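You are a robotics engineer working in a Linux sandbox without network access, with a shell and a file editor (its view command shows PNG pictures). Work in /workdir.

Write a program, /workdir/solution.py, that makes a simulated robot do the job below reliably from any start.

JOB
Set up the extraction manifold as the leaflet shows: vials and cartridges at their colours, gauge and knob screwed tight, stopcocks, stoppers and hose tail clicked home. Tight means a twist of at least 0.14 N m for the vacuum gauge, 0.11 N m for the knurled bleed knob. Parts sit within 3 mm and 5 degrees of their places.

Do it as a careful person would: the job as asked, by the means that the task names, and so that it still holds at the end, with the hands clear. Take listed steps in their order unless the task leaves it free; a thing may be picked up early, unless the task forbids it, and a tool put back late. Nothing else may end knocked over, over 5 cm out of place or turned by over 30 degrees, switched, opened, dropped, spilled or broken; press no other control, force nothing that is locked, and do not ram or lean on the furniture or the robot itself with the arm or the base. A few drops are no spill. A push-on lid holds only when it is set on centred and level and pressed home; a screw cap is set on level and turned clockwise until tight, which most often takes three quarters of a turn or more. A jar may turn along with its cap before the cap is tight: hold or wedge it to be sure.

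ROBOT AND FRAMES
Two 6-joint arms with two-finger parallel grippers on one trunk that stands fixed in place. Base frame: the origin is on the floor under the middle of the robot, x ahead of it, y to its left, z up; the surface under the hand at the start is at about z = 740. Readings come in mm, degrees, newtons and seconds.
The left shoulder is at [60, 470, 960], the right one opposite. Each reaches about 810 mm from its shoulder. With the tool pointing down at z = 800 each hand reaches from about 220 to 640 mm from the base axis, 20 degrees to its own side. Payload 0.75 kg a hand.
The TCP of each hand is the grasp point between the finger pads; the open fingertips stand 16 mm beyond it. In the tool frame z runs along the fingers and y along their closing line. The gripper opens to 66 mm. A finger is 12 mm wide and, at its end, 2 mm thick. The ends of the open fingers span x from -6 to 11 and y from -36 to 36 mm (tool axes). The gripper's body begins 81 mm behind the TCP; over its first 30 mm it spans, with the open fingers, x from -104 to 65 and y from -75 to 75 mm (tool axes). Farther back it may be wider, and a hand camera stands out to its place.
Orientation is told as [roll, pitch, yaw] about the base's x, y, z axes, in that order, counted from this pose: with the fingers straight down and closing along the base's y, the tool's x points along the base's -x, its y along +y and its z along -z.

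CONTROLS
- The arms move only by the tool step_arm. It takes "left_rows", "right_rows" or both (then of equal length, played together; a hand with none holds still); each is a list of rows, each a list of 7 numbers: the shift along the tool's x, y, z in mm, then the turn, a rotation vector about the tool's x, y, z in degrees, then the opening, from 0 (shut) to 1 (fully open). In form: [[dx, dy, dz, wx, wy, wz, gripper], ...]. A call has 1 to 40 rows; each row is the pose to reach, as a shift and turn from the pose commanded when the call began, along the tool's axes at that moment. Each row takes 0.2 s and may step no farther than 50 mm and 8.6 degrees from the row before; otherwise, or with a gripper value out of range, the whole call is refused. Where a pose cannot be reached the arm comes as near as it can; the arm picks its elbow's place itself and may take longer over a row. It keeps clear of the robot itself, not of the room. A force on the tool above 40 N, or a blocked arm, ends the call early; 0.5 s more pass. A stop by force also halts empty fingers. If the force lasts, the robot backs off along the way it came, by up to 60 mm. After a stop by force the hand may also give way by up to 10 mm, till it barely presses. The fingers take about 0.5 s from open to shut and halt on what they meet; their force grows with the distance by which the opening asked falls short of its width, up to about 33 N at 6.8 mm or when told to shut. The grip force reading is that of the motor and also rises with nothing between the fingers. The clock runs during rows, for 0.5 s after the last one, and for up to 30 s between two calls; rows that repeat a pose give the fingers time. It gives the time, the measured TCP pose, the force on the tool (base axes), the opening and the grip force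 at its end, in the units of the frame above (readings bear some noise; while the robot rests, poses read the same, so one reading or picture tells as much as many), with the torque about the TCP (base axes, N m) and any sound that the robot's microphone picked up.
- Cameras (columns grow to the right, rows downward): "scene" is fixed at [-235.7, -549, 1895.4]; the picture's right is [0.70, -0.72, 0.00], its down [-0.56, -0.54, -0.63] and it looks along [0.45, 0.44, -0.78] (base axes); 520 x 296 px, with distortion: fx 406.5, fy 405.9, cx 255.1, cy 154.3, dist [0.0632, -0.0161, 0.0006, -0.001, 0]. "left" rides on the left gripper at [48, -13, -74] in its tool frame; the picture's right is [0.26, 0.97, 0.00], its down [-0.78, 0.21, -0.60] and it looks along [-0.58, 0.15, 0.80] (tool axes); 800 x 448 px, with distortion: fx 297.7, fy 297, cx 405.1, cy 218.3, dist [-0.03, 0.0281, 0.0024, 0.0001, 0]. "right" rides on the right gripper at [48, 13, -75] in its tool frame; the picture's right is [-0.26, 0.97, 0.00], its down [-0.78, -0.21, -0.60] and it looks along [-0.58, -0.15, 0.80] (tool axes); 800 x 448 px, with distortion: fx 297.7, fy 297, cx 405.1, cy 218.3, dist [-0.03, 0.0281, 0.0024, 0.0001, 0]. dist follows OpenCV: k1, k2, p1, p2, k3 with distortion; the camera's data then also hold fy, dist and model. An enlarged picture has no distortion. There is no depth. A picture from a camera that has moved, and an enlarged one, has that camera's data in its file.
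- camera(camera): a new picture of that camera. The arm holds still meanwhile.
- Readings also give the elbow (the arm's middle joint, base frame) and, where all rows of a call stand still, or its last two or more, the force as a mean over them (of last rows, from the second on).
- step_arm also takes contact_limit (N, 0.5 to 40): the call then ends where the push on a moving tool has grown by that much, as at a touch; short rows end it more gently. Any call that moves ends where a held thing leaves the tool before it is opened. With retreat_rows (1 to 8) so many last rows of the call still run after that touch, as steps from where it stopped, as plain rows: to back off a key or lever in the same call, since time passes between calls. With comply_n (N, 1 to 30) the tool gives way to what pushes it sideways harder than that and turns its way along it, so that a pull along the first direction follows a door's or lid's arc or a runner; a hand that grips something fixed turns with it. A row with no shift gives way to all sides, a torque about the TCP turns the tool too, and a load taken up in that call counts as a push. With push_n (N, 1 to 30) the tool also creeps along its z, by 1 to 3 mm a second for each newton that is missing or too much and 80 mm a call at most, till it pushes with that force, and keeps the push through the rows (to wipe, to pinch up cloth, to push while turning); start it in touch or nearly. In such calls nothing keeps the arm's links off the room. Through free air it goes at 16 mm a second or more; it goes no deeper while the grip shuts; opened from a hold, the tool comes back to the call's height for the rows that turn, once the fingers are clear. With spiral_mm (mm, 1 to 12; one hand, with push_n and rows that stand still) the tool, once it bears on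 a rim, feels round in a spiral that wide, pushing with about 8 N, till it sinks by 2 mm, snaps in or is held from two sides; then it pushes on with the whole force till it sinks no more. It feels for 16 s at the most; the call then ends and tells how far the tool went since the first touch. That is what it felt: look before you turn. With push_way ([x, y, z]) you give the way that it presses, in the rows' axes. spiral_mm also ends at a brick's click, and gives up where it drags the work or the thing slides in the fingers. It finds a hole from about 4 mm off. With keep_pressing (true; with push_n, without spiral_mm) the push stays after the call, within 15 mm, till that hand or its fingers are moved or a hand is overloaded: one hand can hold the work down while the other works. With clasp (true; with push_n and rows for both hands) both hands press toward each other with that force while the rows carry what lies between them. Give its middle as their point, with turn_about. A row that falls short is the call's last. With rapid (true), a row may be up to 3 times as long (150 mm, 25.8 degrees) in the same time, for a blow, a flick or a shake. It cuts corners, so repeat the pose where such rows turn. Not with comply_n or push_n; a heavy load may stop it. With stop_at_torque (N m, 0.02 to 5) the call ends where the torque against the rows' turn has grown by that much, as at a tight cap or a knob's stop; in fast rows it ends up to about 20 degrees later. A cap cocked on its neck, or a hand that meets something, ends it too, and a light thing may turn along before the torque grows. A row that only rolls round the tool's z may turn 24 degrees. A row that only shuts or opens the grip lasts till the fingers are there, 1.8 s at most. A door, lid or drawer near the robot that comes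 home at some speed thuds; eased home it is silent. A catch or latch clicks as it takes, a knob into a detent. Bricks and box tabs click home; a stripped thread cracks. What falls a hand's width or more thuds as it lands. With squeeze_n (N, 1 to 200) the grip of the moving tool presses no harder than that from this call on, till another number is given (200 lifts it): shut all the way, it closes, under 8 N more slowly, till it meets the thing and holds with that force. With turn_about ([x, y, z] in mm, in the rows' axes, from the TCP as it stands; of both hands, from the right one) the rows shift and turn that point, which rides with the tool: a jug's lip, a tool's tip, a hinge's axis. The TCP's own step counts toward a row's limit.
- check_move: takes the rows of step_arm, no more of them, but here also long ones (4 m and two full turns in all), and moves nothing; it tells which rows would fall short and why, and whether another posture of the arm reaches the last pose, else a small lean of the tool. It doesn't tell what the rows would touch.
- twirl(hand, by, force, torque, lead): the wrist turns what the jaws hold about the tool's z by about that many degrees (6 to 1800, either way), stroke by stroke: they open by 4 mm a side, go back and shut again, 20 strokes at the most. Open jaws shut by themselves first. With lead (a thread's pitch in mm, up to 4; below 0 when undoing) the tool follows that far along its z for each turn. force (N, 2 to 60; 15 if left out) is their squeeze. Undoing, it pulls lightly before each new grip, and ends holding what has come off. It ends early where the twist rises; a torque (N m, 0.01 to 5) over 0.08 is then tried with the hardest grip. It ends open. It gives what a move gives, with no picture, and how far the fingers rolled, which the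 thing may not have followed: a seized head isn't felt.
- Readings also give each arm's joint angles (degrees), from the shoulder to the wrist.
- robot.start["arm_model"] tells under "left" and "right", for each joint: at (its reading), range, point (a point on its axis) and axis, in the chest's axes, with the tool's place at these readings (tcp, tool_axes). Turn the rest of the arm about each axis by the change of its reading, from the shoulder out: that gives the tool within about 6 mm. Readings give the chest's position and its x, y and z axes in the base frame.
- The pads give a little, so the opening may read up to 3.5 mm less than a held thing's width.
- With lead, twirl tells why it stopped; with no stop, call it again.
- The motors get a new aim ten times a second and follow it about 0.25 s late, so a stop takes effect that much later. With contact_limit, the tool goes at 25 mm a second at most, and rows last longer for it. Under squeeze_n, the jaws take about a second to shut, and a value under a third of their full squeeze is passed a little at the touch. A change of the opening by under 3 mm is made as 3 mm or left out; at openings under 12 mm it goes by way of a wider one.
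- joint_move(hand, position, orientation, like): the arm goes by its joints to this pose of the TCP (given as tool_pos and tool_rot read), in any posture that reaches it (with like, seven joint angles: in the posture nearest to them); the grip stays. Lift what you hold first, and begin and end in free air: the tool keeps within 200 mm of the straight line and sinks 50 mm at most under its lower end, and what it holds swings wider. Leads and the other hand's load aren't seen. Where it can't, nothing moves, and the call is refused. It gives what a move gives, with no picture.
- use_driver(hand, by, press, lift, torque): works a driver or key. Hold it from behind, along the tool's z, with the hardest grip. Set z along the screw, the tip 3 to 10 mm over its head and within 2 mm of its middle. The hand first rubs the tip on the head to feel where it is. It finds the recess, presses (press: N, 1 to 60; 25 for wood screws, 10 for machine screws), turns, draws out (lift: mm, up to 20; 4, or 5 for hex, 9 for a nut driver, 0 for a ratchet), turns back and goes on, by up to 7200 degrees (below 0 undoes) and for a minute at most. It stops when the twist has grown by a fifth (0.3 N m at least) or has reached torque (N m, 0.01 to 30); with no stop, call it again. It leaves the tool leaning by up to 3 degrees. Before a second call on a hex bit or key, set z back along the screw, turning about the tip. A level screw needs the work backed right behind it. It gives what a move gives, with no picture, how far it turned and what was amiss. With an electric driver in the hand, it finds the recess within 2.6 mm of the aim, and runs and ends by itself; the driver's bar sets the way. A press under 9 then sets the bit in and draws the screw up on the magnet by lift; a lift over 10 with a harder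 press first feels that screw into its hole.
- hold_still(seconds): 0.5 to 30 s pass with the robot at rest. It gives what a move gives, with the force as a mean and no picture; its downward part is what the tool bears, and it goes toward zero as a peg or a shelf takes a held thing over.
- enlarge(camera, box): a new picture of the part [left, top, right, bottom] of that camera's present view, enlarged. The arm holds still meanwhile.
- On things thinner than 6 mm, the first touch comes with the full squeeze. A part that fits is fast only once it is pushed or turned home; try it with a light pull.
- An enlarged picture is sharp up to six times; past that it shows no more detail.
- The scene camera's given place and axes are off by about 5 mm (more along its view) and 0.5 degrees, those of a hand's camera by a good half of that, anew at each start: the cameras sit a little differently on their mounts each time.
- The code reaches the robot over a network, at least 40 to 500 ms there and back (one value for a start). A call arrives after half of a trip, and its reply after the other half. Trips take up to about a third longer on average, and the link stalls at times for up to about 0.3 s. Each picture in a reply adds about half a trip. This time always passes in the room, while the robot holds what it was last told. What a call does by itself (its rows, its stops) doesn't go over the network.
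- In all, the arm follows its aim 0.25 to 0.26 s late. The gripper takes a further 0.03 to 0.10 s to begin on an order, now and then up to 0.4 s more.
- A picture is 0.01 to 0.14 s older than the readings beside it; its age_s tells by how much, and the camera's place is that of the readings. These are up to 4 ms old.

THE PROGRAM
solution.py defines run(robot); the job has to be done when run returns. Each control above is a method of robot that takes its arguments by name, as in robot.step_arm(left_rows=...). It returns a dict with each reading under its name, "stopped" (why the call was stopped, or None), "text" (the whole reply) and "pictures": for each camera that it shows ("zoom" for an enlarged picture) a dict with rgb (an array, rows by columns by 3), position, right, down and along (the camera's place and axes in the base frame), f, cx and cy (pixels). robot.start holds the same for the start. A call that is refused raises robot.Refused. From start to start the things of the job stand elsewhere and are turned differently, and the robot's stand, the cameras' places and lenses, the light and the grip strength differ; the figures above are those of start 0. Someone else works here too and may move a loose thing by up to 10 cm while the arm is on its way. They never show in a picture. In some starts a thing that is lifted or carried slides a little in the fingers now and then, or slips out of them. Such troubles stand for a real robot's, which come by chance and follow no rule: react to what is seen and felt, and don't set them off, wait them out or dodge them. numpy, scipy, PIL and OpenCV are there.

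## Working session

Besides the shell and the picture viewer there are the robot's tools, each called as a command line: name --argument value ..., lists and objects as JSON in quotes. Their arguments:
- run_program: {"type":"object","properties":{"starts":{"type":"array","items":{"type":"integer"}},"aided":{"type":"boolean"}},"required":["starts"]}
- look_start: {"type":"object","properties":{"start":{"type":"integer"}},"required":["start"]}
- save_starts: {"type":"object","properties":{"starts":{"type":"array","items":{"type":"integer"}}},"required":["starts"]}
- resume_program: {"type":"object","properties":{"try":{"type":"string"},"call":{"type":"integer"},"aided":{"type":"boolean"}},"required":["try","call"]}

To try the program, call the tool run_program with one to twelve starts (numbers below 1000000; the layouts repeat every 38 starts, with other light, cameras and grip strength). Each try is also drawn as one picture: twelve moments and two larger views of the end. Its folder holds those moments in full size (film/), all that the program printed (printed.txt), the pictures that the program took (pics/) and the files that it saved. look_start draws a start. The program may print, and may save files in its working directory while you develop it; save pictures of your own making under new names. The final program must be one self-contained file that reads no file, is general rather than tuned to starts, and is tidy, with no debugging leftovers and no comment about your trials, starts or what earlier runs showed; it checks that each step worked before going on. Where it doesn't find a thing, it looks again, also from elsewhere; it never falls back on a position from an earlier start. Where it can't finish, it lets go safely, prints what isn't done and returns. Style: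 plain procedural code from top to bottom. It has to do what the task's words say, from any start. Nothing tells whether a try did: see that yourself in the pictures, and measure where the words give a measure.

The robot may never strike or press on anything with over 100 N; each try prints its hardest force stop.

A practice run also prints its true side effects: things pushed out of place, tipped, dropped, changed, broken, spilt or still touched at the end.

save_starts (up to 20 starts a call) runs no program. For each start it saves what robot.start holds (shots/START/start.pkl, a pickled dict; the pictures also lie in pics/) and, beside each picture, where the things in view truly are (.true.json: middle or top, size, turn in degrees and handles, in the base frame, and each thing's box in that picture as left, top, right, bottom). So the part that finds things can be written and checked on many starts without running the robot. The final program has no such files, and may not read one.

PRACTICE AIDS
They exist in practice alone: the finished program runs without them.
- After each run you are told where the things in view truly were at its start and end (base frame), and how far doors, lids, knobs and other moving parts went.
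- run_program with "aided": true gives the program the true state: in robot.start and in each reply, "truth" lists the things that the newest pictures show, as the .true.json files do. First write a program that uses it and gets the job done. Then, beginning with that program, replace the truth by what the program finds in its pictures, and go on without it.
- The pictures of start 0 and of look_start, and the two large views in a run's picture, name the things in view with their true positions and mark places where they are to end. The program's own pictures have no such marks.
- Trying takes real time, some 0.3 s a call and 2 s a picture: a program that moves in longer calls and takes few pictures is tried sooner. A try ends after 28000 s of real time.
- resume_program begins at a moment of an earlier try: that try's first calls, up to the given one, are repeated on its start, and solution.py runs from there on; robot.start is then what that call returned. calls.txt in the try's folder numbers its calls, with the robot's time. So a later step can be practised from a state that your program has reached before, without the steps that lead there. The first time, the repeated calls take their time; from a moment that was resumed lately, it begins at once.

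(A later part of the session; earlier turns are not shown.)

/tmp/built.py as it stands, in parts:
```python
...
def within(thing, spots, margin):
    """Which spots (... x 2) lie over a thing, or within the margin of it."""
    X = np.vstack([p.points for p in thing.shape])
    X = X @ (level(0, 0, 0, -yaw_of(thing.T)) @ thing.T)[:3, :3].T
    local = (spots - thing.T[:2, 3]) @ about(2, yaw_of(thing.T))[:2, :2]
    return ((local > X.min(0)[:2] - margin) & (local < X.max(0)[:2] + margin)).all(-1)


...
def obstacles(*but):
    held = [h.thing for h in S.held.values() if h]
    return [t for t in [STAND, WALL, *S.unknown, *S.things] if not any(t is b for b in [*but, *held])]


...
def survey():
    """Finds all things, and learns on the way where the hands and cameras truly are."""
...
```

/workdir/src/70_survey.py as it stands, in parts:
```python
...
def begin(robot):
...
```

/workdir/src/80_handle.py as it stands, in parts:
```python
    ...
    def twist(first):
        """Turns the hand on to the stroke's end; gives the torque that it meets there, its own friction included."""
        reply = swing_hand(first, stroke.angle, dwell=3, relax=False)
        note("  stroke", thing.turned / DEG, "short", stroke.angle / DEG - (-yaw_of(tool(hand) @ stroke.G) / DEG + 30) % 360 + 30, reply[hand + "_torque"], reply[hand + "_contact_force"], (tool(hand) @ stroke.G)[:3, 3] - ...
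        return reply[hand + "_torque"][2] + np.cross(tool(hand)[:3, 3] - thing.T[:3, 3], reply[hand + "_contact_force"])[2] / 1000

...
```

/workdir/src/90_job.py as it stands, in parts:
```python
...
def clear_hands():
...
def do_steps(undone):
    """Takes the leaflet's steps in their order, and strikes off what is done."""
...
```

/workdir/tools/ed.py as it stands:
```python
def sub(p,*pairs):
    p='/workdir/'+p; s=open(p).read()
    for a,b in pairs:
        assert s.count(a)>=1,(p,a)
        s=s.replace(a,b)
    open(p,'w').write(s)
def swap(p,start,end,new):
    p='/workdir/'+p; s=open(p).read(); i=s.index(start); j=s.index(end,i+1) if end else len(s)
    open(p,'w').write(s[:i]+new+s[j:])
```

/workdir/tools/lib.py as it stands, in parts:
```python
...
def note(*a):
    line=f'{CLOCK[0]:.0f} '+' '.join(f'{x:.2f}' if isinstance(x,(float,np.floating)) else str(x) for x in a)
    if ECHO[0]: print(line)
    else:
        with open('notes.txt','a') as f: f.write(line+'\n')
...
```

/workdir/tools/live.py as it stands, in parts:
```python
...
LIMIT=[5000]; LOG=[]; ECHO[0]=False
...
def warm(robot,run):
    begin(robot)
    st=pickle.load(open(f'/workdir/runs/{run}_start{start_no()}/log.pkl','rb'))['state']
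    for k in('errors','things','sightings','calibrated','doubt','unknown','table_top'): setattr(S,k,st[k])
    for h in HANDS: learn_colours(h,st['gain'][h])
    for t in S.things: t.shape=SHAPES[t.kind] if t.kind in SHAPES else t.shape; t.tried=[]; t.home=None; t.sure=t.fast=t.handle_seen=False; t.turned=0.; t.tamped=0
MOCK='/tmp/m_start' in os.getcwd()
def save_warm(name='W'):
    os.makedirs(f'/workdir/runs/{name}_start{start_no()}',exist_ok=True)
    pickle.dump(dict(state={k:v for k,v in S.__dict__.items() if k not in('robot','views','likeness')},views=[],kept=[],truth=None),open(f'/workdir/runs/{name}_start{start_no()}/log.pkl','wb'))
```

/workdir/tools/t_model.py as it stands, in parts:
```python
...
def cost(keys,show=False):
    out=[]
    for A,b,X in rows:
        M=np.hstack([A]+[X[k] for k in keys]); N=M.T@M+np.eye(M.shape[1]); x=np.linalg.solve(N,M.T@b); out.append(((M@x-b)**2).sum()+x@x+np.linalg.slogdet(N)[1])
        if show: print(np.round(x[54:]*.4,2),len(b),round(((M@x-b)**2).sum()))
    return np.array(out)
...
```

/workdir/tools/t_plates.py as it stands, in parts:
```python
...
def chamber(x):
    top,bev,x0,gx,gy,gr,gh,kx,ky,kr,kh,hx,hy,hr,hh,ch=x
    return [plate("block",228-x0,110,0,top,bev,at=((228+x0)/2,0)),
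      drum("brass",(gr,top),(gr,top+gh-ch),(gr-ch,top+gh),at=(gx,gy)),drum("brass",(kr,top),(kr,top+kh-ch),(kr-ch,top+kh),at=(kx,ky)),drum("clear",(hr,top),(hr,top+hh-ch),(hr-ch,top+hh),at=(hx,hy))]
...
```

```bash
cd /workdir && cat src/80_handle.py
```

```text
# ------------------------------------------------------------------ taking and putting

WEIGHT = {"carrier": .15, "cover": .25, "gauge": .1, "vial": .03}
SNAPPING = ("hose tail", "stopper", "stopcock")
ASIDES = lattice(10, 10, 21, 21)
PAD = np.array([PAD_MIDDLE, 0, 10])


def corners(thing):
    return apply(thing.T, np.vstack([p.points[::3] for p in thing.shape]))


def move_plate(plate, T):
    """Gives a plate a new pose, along with all that rides on it."""
    change = T @ inv(plate.T)
    for thing in [plate] + [t for t in obstacles(*S.unknown, plate) if t.T[2, 3] > plate.T[2, 3] + 2 and within(plate, t.T[:2, 3], 0)]:
        thing.T = change @ thing.T


def things_before(view, thing):
    """The things that may hide a thing in a view."""
    eye = camera_of(view)[:3, 3]
    if thing.kind in PLATES:
        return [t for t in S.things if t.kind in RESTS or t.kind == "cover" and t.T[2, 3] > thing.T[2, 3] + 50]
    return [t for t in S.things if t.kind in RESTS and t is not thing and norm(middle_of(t) - eye) < norm(middle_of(thing) - eye)]


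def fit_plate(view, plate, start, doubt):
    """Fits a plate to one view from a pose that may be so many mm off."""
    view, camera = masked(view, things_before(view, plate)), camera_of(view)
    first = np.clip((doubt + 1) * view.f / norm(middle_of(plate) - camera[:3, 3]), 6, 40)
    slack = spread(start, [doubt, doubt, 1.2], [.3, .3, doubt / 2])
    fit = fit_shape([view], [camera], plate.shape, start, slack, np.geomspace(first, 2, 5))
    note("  plate", plate.kind, fit.share, fit.counts[0], gap(plate.T, fit.T) * [1, 1, 1, 57, 57, 57],
         "sd", np.sqrt(np.diag(np.linalg.inv(fit.firmness + 1e-3 * np.eye(6))))[[0, 1, 2, 5]] * [1, 1, 1, 57])
    fit.there = None if fit.counts[0] <= 40 else bool(fit.share > .55)
    return fit


def refit_plate(view, plate, doubt=3):
    """Corrects a plate's pose from one view; tells whether it is there, or gives None if too little of it shows."""
    lying_flat = plate.T[2, 2] > np.cos(1.5 * DEG)
    fit = fit_plate(view, plate, level(*plate.T[:2, 3], plate.stay.height, yaw_of(plate.T)) if lying_flat else plate.T, doubt)
    if fit.there:
        move_plate(plate, fit.T)
    return fit.there


def refit(hand, thing):
    """Looks at a thing from where the hand stands and corrects its pose; tells whether it is there."""
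    view = take_view(hand, corners(thing), 3.2)
    if thing.kind in PLATES:
        return refit_plate(view, thing)
    for doubt in (5, 12):
        fit = fit_part(thing.kind, thing.T, [masked(view, things_before(view, thing))], (doubt, doubt, 1.2), (2, 2, 8))
        if fit.rating > .45:
            break
    note("  refit", thing.kind, fit.rating, fit.share, fit.counts[0], fit.T[:3, 3] - thing.T[:3, 3], gap(thing.T, fit.T)[3:] / DEG, fit.T[2])
    if fit.rating > .45:
        thing.T, thing.handle_seen = fit.T, getattr(fit, "handle_seen", False)
    return fit.rating > .45


def check_grip(hand):
    """Looks how the held thing sits in the fingers; tells whether it was seen."""
    held = S.held[hand]
    view = take_view(hand, corners(held.thing), 4)

    def fitter(grip):
        fits = []
        for slide, lean in ((2, 0), (6, 0), (5, 14), (5, -14), (5, 30), (5, -30)):
            start = shift(*PAD) @ pose(about(1, lean * DEG)) @ shift(*-PAD) @ grip
            slack = spread(start, [slide, .3, slide], [.7, 1.5 * slide, .7], apply(inv(start), PAD))
            slack[5, 5] += (5 * DEG) ** 2
            fits.append(fit_shape([view], [mount(hand)], held.thing.shape, start, slack, np.geomspace(min(slide * view.f / 48, 60), 2, 6)))
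            if fits[-1].share > .72:
                break
        return max(fits, key=lambda f: f.share + .04 * (f is fits[0]) - .3 * angle_between(f.T[:3, 2], grip[:3, 2]))

    fit = with_handle(fitter, [view], [mount(hand)], held.thing.kind, held.grip)
    note("  grip", held.thing.kind, 0, fit.share, fit.counts[0], fit.T[:3, 3] - held.grip[:3, 3], turn_vector(fit.T[:3, :3] @ held.grip[:3, :3].T) / DEG)
    if fit.share > .48:
        held.grip, held.thing.T = fit.T, tool(hand) @ fit.T
    held.thing.handle_seen = fit.share > .48 and getattr(fit, "handle_seen", False)
    return fit.share > .48


def centred(G):
    """The pose that a round thing takes in the tool's frame when the fingers close on it."""
    axis, nearest = G[:3, 2], G[:3, 3] + G[:3, 2] * dot(G[:3, 2], PAD - G[:3, 3])
    return shift(*nearest * [1, 0, 1]) @ pose(swing(axis, axis * [1, 0, 1])) @ shift(*-nearest) @ G


def gripping(hand, radius):
    return abs(S.width[hand] + 1.3 - 2 * radius) < 3.6


def reach_for(thing, move):
    """Brings the open fingers round a thing, after a last look at it."""
    hand, back, believed = move.hand, stand_off(thing.kind, move.G), thing.T
    activate(hand)
    travel(hand, joints_for(hand, thing.T @ inv(move.G) @ shift(0, 0, -back)), opening_for(move.radius))
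    if not refit(hand, thing):
        raise Trouble(f"the {thing.kind} is not where it was")
    T = thing.T @ inv(move.G)
    if norm(gap(believed @ inv(move.G), T)[:3]) > 4:
        if not np.isfinite(rate_tools(hand, T[None], back, opening_for(move.radius), 25, [thing])[0]):
            raise Trouble(f"the {thing.kind} needs another grip")
    glide(hand, T @ shift(0, 0, 8 - back))
    arrive(hand, T, EZ[None] * 10, .9)


def lift_clear(hand):
    """Lifts the held thing straight up, out of whatever it stands in."""
    heights = np.arange(25, 140, 20)
    q = joints_for(hand, pose(p=heights[:, None] * EZ) @ tool(hand))
    reached = np.minimum.accumulate(leeway(q)) > 0
    room = room_at(hand, q[reached]) if reached.any() else [0]
    glide(hand, shift(0, 0, heights[np.minimum(room, 8).argmax()]) @ tool(hand), 7)


def take(thing, move):
    """Grips a thing, lightly at first, and lifts it."""
    hand = move.hand
    thing.tried.append((hand, move.G))
    reach_for(thing, move)
    grip = centred(inv(tool(hand)) @ thing.T)
    for squeeze in (8, 200):
        reply = set_fingers(hand, 0, squeeze_n=squeeze)
        note("  closed", S.width[hand], "of", 2 * move.radius, reply[hand + "_grasp_force"])
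        if not gripping(hand, move.radius):
            raise Trouble(f"the fingers missed the {thing.kind}")
    S.held[hand] = Record(thing=thing, grip=grip, planned=move.G, radius=move.radius, place=move.place)
    S.load[hand], thing.turned = WEIGHT.get(family(thing.kind), 0.), 0.
    lift_clear(hand)
    if not gripping(hand, move.radius):
        raise Trouble(f"the {thing.kind} slipped out")
    check_grip(hand)


def let_go(hand):
    """Opens the fingers and draws the hand back."""
    held = S.held[hand]
    ease(hand)
    S.held[hand], S.load[hand] = None, 0.
    set_fingers(hand, opening_for(held.radius))
    resync(hand)
    glide(hand, tool(hand) @ shift(0, 0, -stand_off(held.thing.kind, held.grip)))


def rate_turns(hand, place):
    """The turns about its own axis with which the held thing can be brought to a place, and their costs."""
    held = S.held[hand]
    turns = AZIMUTHS[:1] if held.thing.kind in KEYED else AZIMUTHS
    off = gap(inv(held.grip), inv(held.planned))
    as_planned = norm(off[:3]) < 5 and norm(off[3:]) < 10 * DEG
    for grip in [held.grip] + [held.planned] * int(as_planned):
        cost = rate_tools(hand, pose_at(place) @ turns @ inv(grip), stand_off(held.thing.kind, grip),
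                          opening_for(held.radius), place.lift, [held.thing])
        if np.isfinite(cost).any():
            break
    return turns, cost


def look_over(hand, place):
    """Looks at the held thing and at the plate below it from one spot, so that the camera's errors cancel."""
    held = S.held[hand]
    if not check_grip(hand) and not gripping(hand, held.radius):
        raise Trouble(f"the {held.thing.kind} slipped out")
    if place.plate and held.thing.kind in RESTS:
        mouth = pose_at(place)[:3, 3] + EZ * place.sunk
        if not refit_plate(take_view(hand, mouth, 1.5), place.plate) and refit_plate(take_view(hand, mouth, 1), place.plate) is False:
            raise Trouble(f"the {place.plate.kind} is not where it was")


def next_aside(hand, misses):
    """The likeliest offset of a hole from where it was seen, given the points at which the held thing has met its rim."""
    sight = unit(S.held[hand].thing.T[:3, 3] - (tool(hand) @ mount(hand))[:3, 3])
    draws = S.random.normal(size=(3000, 5))
    holes = (.7 * draws[:, :3] + 1.2 * draws[:, 3:4] * sight) * np.exp(.35 * draws[:, 4:])
    likely = np.ones(len(holes))
    for miss in misses:
        off, height = norm((miss - holes)[:, :2]), (miss - holes)[:, 2]
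        likely *= (1 - .93 * np.exp(-(off / 1.3) ** 4)) * (.1 + np.exp(-2 * (height - np.clip(off - 2.4, -2.4, 0)) ** 2))
    return ASIDES[(likely @ (norm(ASIDES - holes[:, None, :2]) < 1.2)).argmax()] * bool(misses)


def last_click():
    """Whether a part was last heard to snap home or to pop loose; empty if neither."""
    return max(("", "snap", "pop"), key=lambda click: S.heard.rfind(click) if click else -1)


def lean_on(hand, T, force, point):
    reply = bear_down(hand, T, force, point)
    if S.held[hand] and not gripping(hand, S.held[hand].radius) and last_click() != "snap":
        raise Trouble(f"the {S.held[hand].thing.kind} slipped out")
    return reply


def sink(hand, seat, lowest, hardest=10):
    """Lowers the held thing to so far above its seat, bearing down where it sticks; gives the height that it reaches."""
    held, force = S.held[hand], 0
    height, held.touch = held.thing.T[2, 3] - seat[2, 3], held.thing.T
    while height > lowest + .8 and force <= hardest:
        before, reach = height, .5 if force else min(5, height - lowest + .5)
        reply = lean_on(hand, shift(0, 0, height - reach) @ seat @ inv(held.grip), force, held.grip[:3, 3])
        height = held.thing.T[2, 3] - seat[2, 3]
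        held.touch = held.touch if force else held.thing.T
        note("  sink", force, held.thing.T[:3, 3] - seat[:3, 3], reply[hand + "_contact_force"], S.width[hand])
        if reply["stopped"]:
            break
        force = 0 if before - height > (2 if force else reach * .6) else force + 5
    return height


def press(hand, point, forces):
    """Presses down harder and harder, till a snap is heard or the hand gives way."""
    T = tool(hand)
    for force in forces:
        if last_click() == "snap":
            break
        reply = lean_on(hand, T, force, point)
        note("  press", force, apply(tool(hand), point) - apply(T, point), reply[hand + "_contact_force"], S.width[hand])
        if reply["stopped"] or norm(apply(tool(hand), point) - apply(T, point)) > 4:
            break


def set_true(hand, place, seat, feet):
    """Lowers a plate that has room to either side onto its seat, and again if it lands beside it."""
    held = S.held[hand]
    check_grip(hand)
    refit_plate(take_view(hand, corners(place.plate), 1), place.plate)
    for _ in range(3):
        arrive(hand, seat(3.5) @ inv(held.grip), apply(held.grip, feet), 1.)
        height = sink(hand, seat(), 0)
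        if norm((held.thing.T - seat())[:2, 3]) < 1:
            break
    return height


def put(hand, place):
    """Brings the held thing over a place and lowers it in, feeling for the hole where it misses."""
    held, kind = S.held[hand], S.held[hand].thing.kind
    held.place = place
    for S.cramped in sorted({S.cramped, True}):
        turns, cost = rate_turns(hand, place)
        note("  turn", cost.min())
        if np.isfinite(cost).any():
            break
    else:
        raise Trouble(f"the {kind} sits badly in the fingers")
    feet = np.c_[oblong(210, 80), np.zeros(4)] if kind in PLATES else np.zeros((1, 3))
    shallow = 0 < place.sunk < 5  # too shallow to tell by sight: the rim is felt first
    misses, mouth, aside, scale = [], place.sunk, np.zeros(2), 1.5 if kind in PLATES else 1

    def seat(height=0.):
        return shift(*aside, height) @ pose_at(place) @ turns[cost.argmin()]

    travel(hand, joints_for(hand, seat(place.lift) @ inv(held.grip)))
    for attempt in range(12):
        feeling = shallow and attempt % 4 == 0
        if feeling or not shallow:
            if place.lift > place.sunk + 26 or attempt:
                glide(hand, seat(place.sunk + 12) @ inv(held.grip), 16)
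            resync(hand)
            look_over(hand, place)
        aside = unit(tool(hand)[:2, 1]) * 6.5 if feeling else next_aside(hand, misses) * scale
        glide(hand, seat(place.sunk + 8) @ inv(held.grip))
        if held.thing.T[2, 3] > seat(place.sunk + 14)[2, 3]:
            raise Trouble(f"something is in the {kind}'s way")
        arrive(hand, seat(place.sunk + 3.5) @ inv(held.grip), apply(held.grip, feet), (1.1 if feeling else .7 * scale) if place.plate else 2)
        height = sink(hand, seat(), max(place.sunk - 5, -3 * shallow), 0 if feeling else 10)
        miss = (held.touch - pose_at(place))[:3, 3]
        if shallow:
            mouth = np.clip(height, place.sunk - 3 if feeling else mouth, place.sunk + 4)
        if height < mouth - (1.9 if shallow else 2.3) or place.sunk == 0:
            if place.sunk > 30:
                aside = np.zeros(2)
                glide(hand, seat(7) @ inv(held.grip), 9, learn=False)
            if family(kind) == "cartridge" and place.sunk:
                set_fingers(hand, 0, squeeze_n=8)
            if kind == "carrier" and place.plate:
                height = set_true(hand, place, seat, feet)
            elif place.sunk > 5:
                height = sink(hand, seat(), 2 if kind in SNAPPING else 0)
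            if height < 4.5:
                return
            set_fingers(hand, 0, squeeze_n=200)
        note("  missed", height, miss - mouth * EZ)
        misses.append((miss - mouth * EZ) / scale)
        ease(hand)
        glide(hand, shift(0, 0, seat(place.sunk + 6)[2, 3] - held.thing.T[2, 3]) @ tool(hand), 6, learn=False)
    raise Trouble(f"the {kind} does not go into its place")


def tamp(thing):
    """Presses on a part's top with the shut fingertips."""
    tilts = np.repeat(np.arange(-3, 7) * 10, 24)
    tips = np.c_[PAD_MIDDLE + 4.5 * np.sign(tilts), 0 * tilts, FINGERTIP + 0 * tilts]
    G = pose(about(1, np.pi + tilts * DEG), tips) @ shift(0, 0, -HEIGHT[thing.kind] - 4) @ np.tile(AZIMUTHS, (10, 1, 1))
    costs = {h: rate_tools(h, thing.T @ inv(G), 32, opening_for(4), 25, [thing]) + (tilts / 20) ** 2 + staleness(thing, h, G)
             for h in HANDS}
    hand = min(HANDS, key=lambda h: costs[h].min())
    k = costs[hand].argmin()
    thing.tried.append((hand, G[k]))
    note("tamp", hand, tilts[k], costs[hand][k])
    if not np.isfinite(costs[hand][k]):
        raise Trouble(f"no way to press on the {thing.kind}")
    reach_for(thing, Record(hand=hand, G=G[k], radius=4))
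    set_fingers(hand, 0, squeeze_n=200)
    bear_down(hand, shift(0, 0, -6) @ tool(hand), 0, tips[k])
    press(hand, tips[k], (6, 15, 21, 26, 31))
    ease(hand)
    glide(hand, shift(0, 0, 8) @ tool(hand) @ shift(0, 0, -28), learn=False)
    set_fingers(hand, opening_for(4))


# ------------------------------------------------------------------ screwing

THREADS = {"knob": Record(pitch=1.25, turns=6, squeeze=200, twist=.18), "gauge": Record(pitch=1.5, turns=3, squeeze=18, twist=.21)}
SHORT_STROKE = 40 * DEG


def plan_stroke(thing):
    """The hand and grip that give a part the longest clockwise turn in comfort, and that turn."""
    grips = grips_for(thing.kind)
    strokes = []
    for S.cramped, poorer in ((False, 1), (True, 2.5)):
        allowed = np.isfinite(grips.cost) & (abs(grips.tilt) <= 60)[:, None] & (grips.cost < grips.cost.min() + poorer)
        for hand in HANDS:
            cost = grips.cost + rate_grips(thing, thing.T[None], hand, allowed)[0] + ((grips.tilt / 30) ** 2 + (grips.tilt != 0))[:, None]
            cost += staleness(thing, hand, grips.G)
            q = np.nan_to_num(backward(hand, thing.T @ inv(grips.G)))
            onward = np.where(abs(np.roll(q, -1, 1) - q).max(-1) < 40 * DEG, np.maximum(cost, np.roll(cost, -1, 1)), np.inf)
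            for steps in range(2, 20):
                total = np.max([np.roll(onward, -n, 1) for n in range(steps)], 0) + 24 / steps + 3 * S.cramped
                k, a = np.unravel_index(total.argmin(), total.shape)
                G = shift(-PAD_MIDDLE * (grips.tilt[k] == 0), 0, 0) @ grips.G[k, a]
                strokes.append(Record(cost=total[k, a], hand=hand, G=G, radius=grips.radius[k], angle=steps * 15 * DEG,
                                      cramped=S.cramped, tilt=grips.tilt[k]))
        stroke = min(strokes, key=lambda s: s.cost)
        if stroke.cost < 12:
            break
    S.cramped = stroke.cramped
    note("stroke", thing.kind, stroke.hand, stroke.cost, stroke.angle / DEG, stroke.tilt, S.cramped)
    if not np.isfinite(stroke.cost):
        raise Trouble(f"no way to turn the {thing.kind}")
    return stroke


def screw(thing):
    """Turns a part down its stud, stroke by stroke, till it has twice stood more than the twist that makes it tight."""
    thread, chamber = THREADS[thing.kind], known("chamber")[0]
    length = 2 * np.pi * thread.turns

    def follow_thread():
        left = max(0., length - thing.turned) / (2 * np.pi) * thread.pitch
        thing.T = level(*thing.T[:2, 3], chamber.T[2, 3] + BLOCK_TOP + left, 0)

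    def swing_hand(first, last, **options):
        angles = np.linspace(first, last, 3 + int(abs(last - first) / DEG / 6))
        arc = joints_for(hand, thing.T @ level(0, 0, 0, -angles) @ inv(stroke.G))
        if not np.isfinite(arc).all():
            raise Trouble(f"the {thing.kind} has gone out of reach")
        reply = follow(hand, arc, 42, 8, learn=False, **options)
        if reply["stopped"]:
            raise Trouble(f"turning the {thing.kind} was stopped: {reply['stopped']}")
        return reply

    def twist(first):
        """Turns the hand on to the stroke's end; gives the torque that it meets there, its own friction included."""
        reply = swing_hand(first, stroke.angle, dwell=3, relax=False)
        note("  stroke", thing.turned / DEG, "short", stroke.angle / DEG - (-yaw_of(tool(hand) @ stroke.G) / DEG + 30) % 360 + 30, reply[hand + "_torque"], reply[hand + "_contact_force"], (tool(hand) @ stroke.G)[:3, 3] - thing.T[:3, 3], S.width[hand], reply[hand + "_grasp_force"])
        return reply[hand + "_torque"][2] + np.cross(tool(hand)[:3, 3] - thing.T[:3, 3], reply[hand + "_contact_force"])[2] / 1000

    follow_thread()
    stroke = plan_stroke(thing)
    hand, refusals = stroke.hand, 0
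    thing.tried.append((hand, stroke.G))
    reach_for(thing, stroke)
    follow_thread()
    idle = twist(0)
    for count in range(120):
        if refusals == 2 or thing.turned > 1.3 * length + 2 * np.pi:
            break
        first = stroke.angle - np.clip(length + 70 * DEG - thing.turned, min(SHORT_STROKE, stroke.angle), stroke.angle)
        swing_hand(stroke.angle, first, dwell=1)
        if count % 3 == 2 or thing.turned > length:
            before = thing.T
            refit(hand, thing)
            dragged, thing.T = shift(*(thing.T - before)[:2, 3], 0), before
            move_plate(chamber, dragged @ chamber.T)
            swing_hand(first, first)
        set_fingers(hand, 0, squeeze_n=thread.squeeze if thing.turned < length + np.pi else 200)
        if not gripping(hand, stroke.radius):
            raise Trouble(f"the fingers missed the {thing.kind}")
        resistance = twist(first) - idle
        thing.turned += stroke.angle - first
        refusals = refusals + 1 if resistance > thread.twist and thing.turned > length else 0
        note("  resistance", resistance, refusals)
        set_fingers(hand, opening_for(stroke.radius))
        follow_thread()
    glide(hand, tool(hand) @ shift(0, 0, -stand_off(thing.kind, stroke.G)))
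    if refusals < 2:
        thing.turned = length
        raise Trouble(f"the {thing.kind} does not get tight")
```

```bash
cd /workdir && cat tools/live.py tools/mock.py tools/brief.sh tools/ev.sh tools/nt.sh
```

```text
"""dev harness for live experiments"""
import sys; sys.path.insert(0,'/workdir/tools')
from lib import *
import lib, resource
LIMIT=[5000]; LOG=[]; ECHO[0]=False
class Rec:
    def __init__(s,robot): s.r=robot; s.start=robot.start; s.Refused=robot.Refused
    def __getattr__(s,k):
        def f(**kw):
            t=time.time(); r=getattr(s.r,k)(**kw)
            LOG.append((k,kw,{a:b for a,b in r.items() if a!='pictures'},time.time()-t)); CLOCK[0]=r.get('time_s',CLOCK[0])
            x=' | '.join(l for l in r.get('text','').split('\n') if l and not l.startswith(('left_','right_','chest','truth','time_s','left joints allow','right joints allow','stops so far')))
            if CLOCK[0]>LIMIT[0]: raise RuntimeError('dev time limit')
            if x and k not in('camera','enlarge'): note('   >>',len(LOG),k,x[:400])
            return r
        return f
def save(**extra): pickle.dump(dict(log=LOG,**extra),open('log.pkl','wb'))
def extra_text(r): return ' | '.join(l for l in r['text'].split('\n') if not l.startswith(('left_','right_','chest','truth')))
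ALL=[]
_take=take_view
def _logged(*a,**k):
    v=_take(*a,**k); v.n=len(ALL); v.tag=getattr(S,'tag',''); v.truth=LOG[-1][2].get('truth')
    d={a:b for a,b in v.__dict__.items() if a not in('rgb','hidden','maps','blank')}; os.makedirs('views',exist_ok=True); cv2.imwrite(f'views/{v.n}.png',np.dstack([v.rgb,v.blank]),[cv2.IMWRITE_PNG_COMPRESSION,1]); d['T']={id(t):(t.kind,t.T) for t in S.things}; d['held']=S.held[v.hand] and (S.held[v.hand].thing.kind,S.held[v.hand].grip); d['t']=CLOCK[0]; d['call']=len(LOG); ALL.append(d); return v
lib.take_view=take_view=_logged
def dump(**extra):
    st={k:v for k,v in S.__dict__.items() if k not in('robot','views','likeness')}
    pickle.dump(dict(log=LOG,views=ALL,state=st,kept=[v.n for v in S.views],truth=S.robot.start.get('truth'),**extra),open('log.pkl','wb'))
def truth_of(name): return [o for o in S.robot.start['truth'] if name in o['name']]

def all_truth():
    T={}
    for r in [S.robot.start]+[l[2] for l in LOG]:
        for o in r.get('truth') or []: T[(o['name'],*o['centre'])]=o
    return list(T.values())
def guarded(fn):
    import traceback
    def run(robot):
        try: fn(Rec(robot))
        except Exception: print("".join(traceback.format_exc().splitlines(True)[-1:])); note(traceback.format_exc())
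        print('cpu',round(time.process_time()),'calls',len(LOG),'MB',resource.getrusage(0).ru_maxrss//1000); dump()
    return run
def start_no(): return int(os.getcwd().split('start')[-1])
def warm(robot,run):
    begin(robot)
    st=pickle.load(open(f'/workdir/runs/{run}_start{start_no()}/log.pkl','rb'))['state']
    for k in('errors','things','sightings','calibrated','doubt','unknown','table_top'): setattr(S,k,st[k])
    for h in HANDS: learn_colours(h,st['gain'][h])
    for t in S.things: t.shape=SHAPES[t.kind] if t.kind in SHAPES else t.shape; t.tried=[]; t.home=None; t.sure=t.fast=t.handle_seen=False; t.turned=0.; t.tamped=0
MOCK='/tmp/m_start' in os.getcwd()
def save_warm(name='W'):
    os.makedirs(f'/workdir/runs/{name}_start{start_no()}',exist_ok=True)
    pickle.dump(dict(state={k:v for k,v in S.__dict__.items() if k not in('robot','views','likeness')},views=[],kept=[],truth=None),open(f'/workdir/runs/{name}_start{start_no()}/log.pkl','wb'))
"""dev: a kinematic stand-in for the robot, to catch plain errors"""
import sys; sys.path.insert(0,'/workdir/tools')
from lib import *
class Mock:
    class Refused(Exception): pass
    def __init__(s,n):
        s.start=pickle.load(open(f'/workdir/shots/{n}/start.pkl','rb')); s.t=0; s.n=0
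        s.q={h:joint_reading(s.start,h) for h in HANDS}; s.aim=dict(s.q); s.w={h:66. for h in HANDS}; s.stop={h:7.8 for h in HANDS}
    def reply(s):
        r=dict(time_s=s.t,stopped=None,text='',pictures={})
        for h in HANDS:
            T=forward(h,s.q[h]); r[h+'_tool_pos']=T[:3,3].round(1); r[h+'_tool_rot']=Rotation.from_matrix(T[:3,:3]@TOOL_DOWN).as_euler('xyz',degrees=True).round(1)
            r[h+'_joint angles']=np.insert(s.q[h]/joint_signs(h),2,0).round(1); r[h+'_width']=s.w[h]; r[h+'_contact_force']=[0,0,0]; r[h+'_torque']=[0,0,.4*(hasattr(s,'thing') and s.thing.kind in THREADS and S.opening[h]==0 and s.thing.turned>2*np.pi*THREADS[s.thing.kind].turns-.3)]; r[h+'_grasp_force']=0
        return r
    def go(s,h,aim):
        s.aim[h]=aim; sag,fr=lag(h,s.q[h]); s.q[h]=np.clip(s.q[h],aim-sag-fr,aim-sag+fr); s.t+=.2
    def step_arm(s,left_rows=None,right_rows=None,**k):
        text=''
        if 'stop_at_torque' in k and s.thing.turned>2*np.pi*THREADS[s.thing.kind].turns-.3: s.t+=1; return {**s.reply(),'stopped':'torque'}
        for h,rows in(('left',left_rows),('right',right_rows)):
            if rows is None: continue
            assert 1<=len(rows)<=40; T0=forward(h,s.aim[h]); rows=np.array(rows,float); d=np.diff(np.vstack([np.zeros(7),rows]),axis=0)
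            assert np.isfinite(rows).all() and norm(d[:,:3]).max()<=50 and norm(d[:,3:6]).max()<=8.6 and 0<=rows[:,6].min() and rows[:,6].max()<=1
            for r in rows:
                a=backward_near(h,T0@nudge(r[:6]*[1,1,1,DEG,DEG,DEG]),s.aim[h])
                if not np.isfinite(a).all(): text='out of reach'; break
                s.go(h,a); s.w[h]=r[6]*66 if r[6]>0 else s.stop[h]
        s.t+=.8; s.n+='stop_at_torque' in k
        return {**s.reply(),'text':text,'stopped':None}
    def joint_move(s,hand,position,orientation,like=None):
        s.go(hand,backward_near(hand,pose(Rotation.from_euler('xyz',orientation,degrees=True).as_matrix()@TOOL_DOWN,position),s.q[hand])); return s.reply()
    def hold_still(s,seconds): s.t+=seconds; return s.reply()
    def twirl(s,**k): return s.reply()
    def check_move(s,**k): return s.reply()
    def camera(s,camera,name=None,z=1):
        p=dict(s.start['pictures'][camera]); T=forward(camera,s.q[camera])@S.given_mount[camera]; s.t+=.6
        p.update(position=T[:3,3],right=T[:3,0],down=T[:3,1],along=T[:3,2]); return {'pictures':{name or camera:p}}
    def enlarge(s,camera,box):
        assert 0<=box[0]<box[2]<=800 and 0<=box[1]<box[3]<=448,box
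        return s.camera(camera,'zoom')
if __name__=='__main__':
    n=int(sys.argv[1]); os.makedirs(f'/tmp/m_start{n}',exist_ok=True); os.chdir(f'/tmp/m_start{n}'); os.system('rm -f notes.txt')
    G={}; exec(compile(open('/workdir/solution.py').read(),'solution.py','exec'),G); m=Mock(n); import lib
    _reach=lib.reach_for
    def reach_for(thing,move): m.thing=thing; m.stop[move.hand]=2*move.radius-1; return _reach(thing,move)
    lib.reach_for=reach_for; _refit=lib.refit; _plate=lib.refit_plate; _insp=lib.inspect; _press=lib.press; _grip=lib.check_grip
    def refit(hand,thing): T=thing.T; _refit(hand,thing); thing.T=T; return True
    def refit_plate(v,p,*a): T=p.T; _plate(v,p,*a); lib.move_plate(p,T); return True
    def inspect(k,p,e,t=None): _insp(k,p,e,t); return Record(T=t.T,mode=t.mode,rating=1.)
    def press(*a): _press(*a); S.heard+='snap'
    def check_grip(h): g=S.held[h].grip; _grip(h); S.held[h].grip=g; S.held[h].thing.handle_seen=True; return True
    lib.refit=refit; lib.refit_plate=refit_plate; lib.inspect=inspect; lib.press=press; lib.check_grip=check_grip
    G['run'](m); print('mock time',round(m.t))
#!/bin/bash
# brief.sh RUN_startN [extra grep pattern]: the main events
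grep -e '!!' -e DONE -e 'stopped in' -e 'left the tool' -e 'heard: [^s]' -e '   missed' -e ' plan ' -e '^[0-9]* stroke' -e '^[0-9]* tamp' -e Error ${2:+-e "$2"} /workdir/runs/$1/notes.txt | grep -v 'raise Run' | sed 's/; the commanded pose is now the measured one//; s/stopped in row [0-9]* ([a-z]* hand)://; s/step_arm//; s/ height / h/; s/ grip [0-9.]* take [0-9.]*//; s/direct [0-9.inf]*//; s/ False//; s/array//; s/\.00//; s/  */ /g' | cut -c1-${W:-135} | awk '/^[0-9]* missed/{m=m" "$3; next} {if(m)printf " missed"m";"; m=""; k=$0; sub(/^[0-9]* /,"",k); if(k==last){printf "*"; next}; last=k; if($2=="DONE")print " -> "$1; else printf " %s;",$0} END{print ""}'
#!/bin/bash
# ev.sh RUN_startN pattern [count]
grep "$2" /workdir/runs/$1/notes.txt | sed 's/array//g; s/np.float64//g; s/\(\.[0-9][0-9]\)[0-9]*/\1/g; s/  */ /g; s/[][()]//g; s/the force on the tool passed its limit//; s/the readings are from.*//' | cut -c1-150 | head -${3:-40}
#!/bin/bash
awk -v a=$2 -v b=$3 '$1>=a && $1<=b' /workdir/runs/$1/notes.txt | sed 's/  */ /g; s/\[ /[/g; s/; the commanded pose is now the measured one//' | cut -c1-${4:-150}
```

```bash
cd /workdir && cat src/85_slide.py | head -60 && cat > solution.py <<'EOF'
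import sys; sys.path.insert(0,'/workdir/tools')
from live import *
@guarded
def run(robot):
    LIMIT[0]=4200
    if MOCK: warm(robot,"W")
    else: begin(robot); survey(); save_warm()
    undone=[]
    try: do_steps(undone)
    except Trouble as t: print("STOP",t,undone); note("!! STOP",t)
    clear_hands()
EOF
time python tools/mock.py 15
```

```text
# ------------------------------------------------------------------ sliding the chamber into reach

EASY_REACH = {"gauge": 560, "knob": 500, "hose tail": 600, "port": 600}
CHAMBER_MIDDLE = np.array([54., 0, 0])
CHAMBER_OUTLINE = np.array([(*at, z) for at in lattice(348, 110, 24, 8, CHAMBER_MIDDLE[:2], rim=True) for z in (6, 34)])
WALL_GRIPS = np.array([level(x, y, RIM - 14, (yaw + flip) * DEG) @ pose(about(1, np.pi + tilt * DEG)) @ shift(-PAD_MIDDLE, 0, 4 - FINGERTIP)
                       for x, y, yaw in [*[(x, y, 0) for x in (-90, -45, 0, 45, 90) for y in (-51, 51)],
                                         *[(x, y, 90) for x in (-116, 116) for y in (-24, 0, 24)]]
                       for flip in (0, 180) for tilt in range(-45, 46, 15)])


def displacement(chamber, poses):
    """How far the chamber has been slid in all when it is at the poses, as a share of the shift or turn that is allowed."""
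    ends, slid = np.array([0 * CHAMBER_MIDDLE, CHAMBER_MIDDLE]), S.slid @ inv(chamber.T) @ poses
    return np.maximum(norm(apply(slid, ends) - ends).max(-1) / 50, abs(yaw_of(slid)) / (30 * DEG))


def plan_slide(chamber, spots, easy, for_good):
    """A hand, its grip on a wall and the chamber's way to where the spots are in easier reach; None if it isn't worth it."""
    def strain(poses, allowed):
        apart = np.min([norm((apply(poses, spots) - SHOULDER[hand])[..., :2]) for hand in HANDS], 0)
        beyond = np.maximum(displacement(chamber, poses) - allowed, 0)
        return ((np.maximum(apart - easy, 0) / 40) ** 2).sum(-1) + (60 * np.sign(beyond) + 60 * beyond if for_good else np.sign(beyond))

    def ways(moves, count):
        x, y, yaw = np.moveaxis(moves[:, None] * np.linspace(0, 1, count)[:, None], -1, 0)
        return chamber.T @ shift(*CHAMBER_MIDDLE) @ level(x, y, 0, yaw) @ shift(*-CHAMBER_MIDDLE)

    moves = S.random.normal(size=(6000, 3)) * [55, 55, 22 * DEG]
    lengths = norm(moves * [1, 1, 110])
    costs = strain(ways(moves, 2)[:, 1], .65) + lengths / 50
    order = costs.argsort()[:1500]
    order = order[costs[order] < strain(chamber.T, .85) - 2.5]
    X = apply(ways(moves[order], 7), CHAMBER_OUTLINE)
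    others = [t for t in obstacles(chamber) if t.T[2, 3] < TABLE + 5 or not within(chamber, t.T[:2, 3], 0)]
    room = clearance(X.reshape(-1, *CHAMBER_OUTLINE.shape), 0, others, 0).reshape(-1, 7)
    on_table = look_up(S.table_top, (X[:, -1, :, :2] - BENCH[0]) / 4, 0).all(-1)
    slides = []
    for k in order[on_table & (room >= np.minimum(14, room[:, :1] + np.arange(7))).all(1)][:12]:
        way, lever = ways(moves[k:k + 1], 4)[0], WALL_GRIPS[:, :2, 3] - CHAMBER_MIDDLE[:2]
        twist = abs(110 ** 2 * moves[k, 2] - lever[:, 0] * moves[k, 1] + lever[:, 1] * moves[k, 0]) / lengths[k]
        for hand in HANDS:
            cost = np.max([rate_tools(hand, T @ WALL_GRIPS, 45, 28, 25, [chamber] * bool(n)) for n, T in enumerate(way)], 0) + twist / 20
            slides.append(Record(cost=cost.min() + costs[k], hand=hand, grip=WALL_GRIPS[cost.argmin()], way=way, info=(moves[k] * [1, 1, 57], twist[cost.argmin()], cost.min(), costs[k])))
    slide = min(slides, key=lambda s: s.cost, default=None)
    note("slide", strain(chamber.T, .85), displacement(chamber, chamber.T), len(order), slide and (slide.hand, slide.grip[:3, 3].round(), slide.info))
    return slide if slide and np.isfinite(slide.cost) else None


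def slide_chamber(spots, easy, for_good):
    """Slides the chamber till some spots of it are in easy reach; if for good, it must end near where it first stood."""
    chamber = known("chamber")[0]
    for _ in range(4):
        S.cramped, slide = False, plan_slide(chamber, np.c_[spots, np.zeros(len(spots))], easy, for_good)
        if not slide:
            return
        if relocate(chamber):
            continue
 [      241.74     -1059.73    813260.24]].

cpu 101 calls 792 MB 644
mock time 1606
real	1m41.714s
user	1m37.683s
sys	0m3.577s
```

```bash
cd /workdir && tail -40 /tmp/m_start15/notes.txt | cut -c1-220; sed -n 60,80p src/85_slide.py
```

```text
1595   arrive [-42.81 148.58  30.11]
1597   arrive [-42.81 148.58  30.11]
1600   press 14 [ -6.84  -4.99 -19.27] [0, 0, 0] 11.00
1604   handle 0.00 0.00 55.53
1604   handle 0.00 0.00 55.27
1604   refit stopcock 0.01 0.05 10 [2.   1.97 0.04] [ 0.02 -0.12 -0.  ] [ -0.04   1.     0.02 835.74]
1604   off stopcock [ 0.    0.    0.   88.18  2.   -1.73]
1604   plate cover 0.00 0 [ 0.  0.  0.  0. -0.  0.] sd [  31.62   31.62   31.62 1802.5 ]
1604 Traceback (most recent call last):
  File "/workdir/tools/live.py", line 38, in run
    try: fn(Rec(robot))
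         ~~^^^^^^^^^^^^
  File "solution.py", line 9, in run
    try: do_steps(undone)
         ~~~~~~~~^^^^^^^^
  File "/workdir/src/90_job.py", line 268, in do_steps
    deliver(kind, goal)
    ~~~~~~~^^^^^^^^^^^^
  File "/workdir/src/90_job.py", line 229, in deliver
    if advance(thing, goal):
       ~~~~~~~^^^^^^^^^^^^^
  File "/workdir/src/90_job.py", line 197, in advance
    if (loosened or thing.tamped == 2 or not in_place(thing, goal)) and not carry(thing, goal):
                                                                            ~~~~~^^^^^^^^^^^^^
  File "/workdir/src/90_job.py", line 184, in carry
    if not in_place(thing, goal) and not thing.fast:
           ~~~~~~~~^^^^^^^^^^^^^
  File "/workdir/src/90_job.py", line 135, in in_place
    off = gap(pose_at(goal), thing.T)
  File "/workdir/src/10_maths.py", line 86, in gap
    return np.concatenate([D[..., :3, 3], turn_vector(D[..., :3, :3])], -1)
                                          ~~~~~~~~~~~^^^^^^^^^^^^^^^^
  File "/workdir/src/10_maths.py", line 30, in turn_vector
    return Rotation.from_matrix(R).as_rotvec()
           ~~~~~~~~~~~~~~~~~~~~^^^
  File "scipy/spatial/transform/_rotation.pyx", line 1143, in scipy.spatial.transform._rotation.Rotation.from_matrix
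ValueError: Non-positive determinant (left-handed or null coordinate frame) in rotation matrix 0: [[       40.3       -176.67    135582.53]
 [   -10874.92     47673.66 -36585775.13]
 [      241.74     -1059.73    813260.24]].

            continue
        hand, before = slide.hand, chamber.T
        try:
            activate(hand)
            travel(hand, joints_for(hand, chamber.T @ slide.grip @ shift(0, 0, -45)), 28)
            arrive(hand, chamber.T @ slide.grip, EZ[None] * 10, 1.5)
            set_fingers(hand, 0, squeeze_n=200)
            note("  wall", S.width[hand])
            if gripping(hand, 4.3) and not follow(hand, joints_for(hand, slide.way @ slide.grip), 5, 2, learn=False)["stopped"]:
                move_plate(chamber, slide.way[-1])
            ease(hand)
            set_fingers(hand, 28)
            glide(hand, tool(hand) @ shift(0, 0, -45))
        except Trouble:
            note("!!", sys.exc_info()[1])
            withdraw(hand)
        relocate(chamber)
        S.slid = S.slid @ inv(before) @ chamber.T
        note("  slid", gap(slide.way[-1], chamber.T) * [1, 1, 1, 57, 57, 57])
```

```bash
cd /workdir && python - <<'EOF'
import sys; sys.path.insert(0,'tools')
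from ed import *
sub('src/80_handle.py',("""    change = T @ inv(plate.T)
    for thing in [plate] + [t for t in obstacles(*S.unknown, plate) if t.T[2, 3] > plate.T[2, 3] + 2 and within(plate, t.T[:2, 3], 0)]:
        thing.T = change @ thing.T
""","""    for thing in obstacles(*S.unknown, plate):
        if thing.T[2, 3] > plate.T[2, 3] + 2 and within(plate, thing.T[:2, 3], 0):
            thing.T = T @ inv(plate.T) @ thing.T
    plate.T = T
"""))
sub('src/85_slide.py',(", way=way, info=(moves[k] * [1, 1, 57], twist[cost.argmin()], cost.min(), costs[k])))",", way=way))"),("slide and (slide.hand, slide.grip[:3, 3].round(), slide.info))","slide and (slide.hand, slide.grip[:3, 3].round(), slide.cost, gap(chamber.T, slide.way[-1]) * [1, 1, 1, 57, 57, 57]))"))
EOF
grep -n "inv(" src/*.py | grep -v "linalg" | grep "\.T = \|grip = \|grip, .* = " | cut -c1-170; time python tools/mock.py 15
```

```text
src/80_handle.py:19:            thing.T = T @ inv(plate.T) @ thing.T
src/80_handle.py:130:    grip = centred(inv(tool(hand)) @ thing.T)
cpu 122 calls 858 MB 645
mock time 1711
real	2m3.751s
user	1m58.511s
sys	0m3.992s
```

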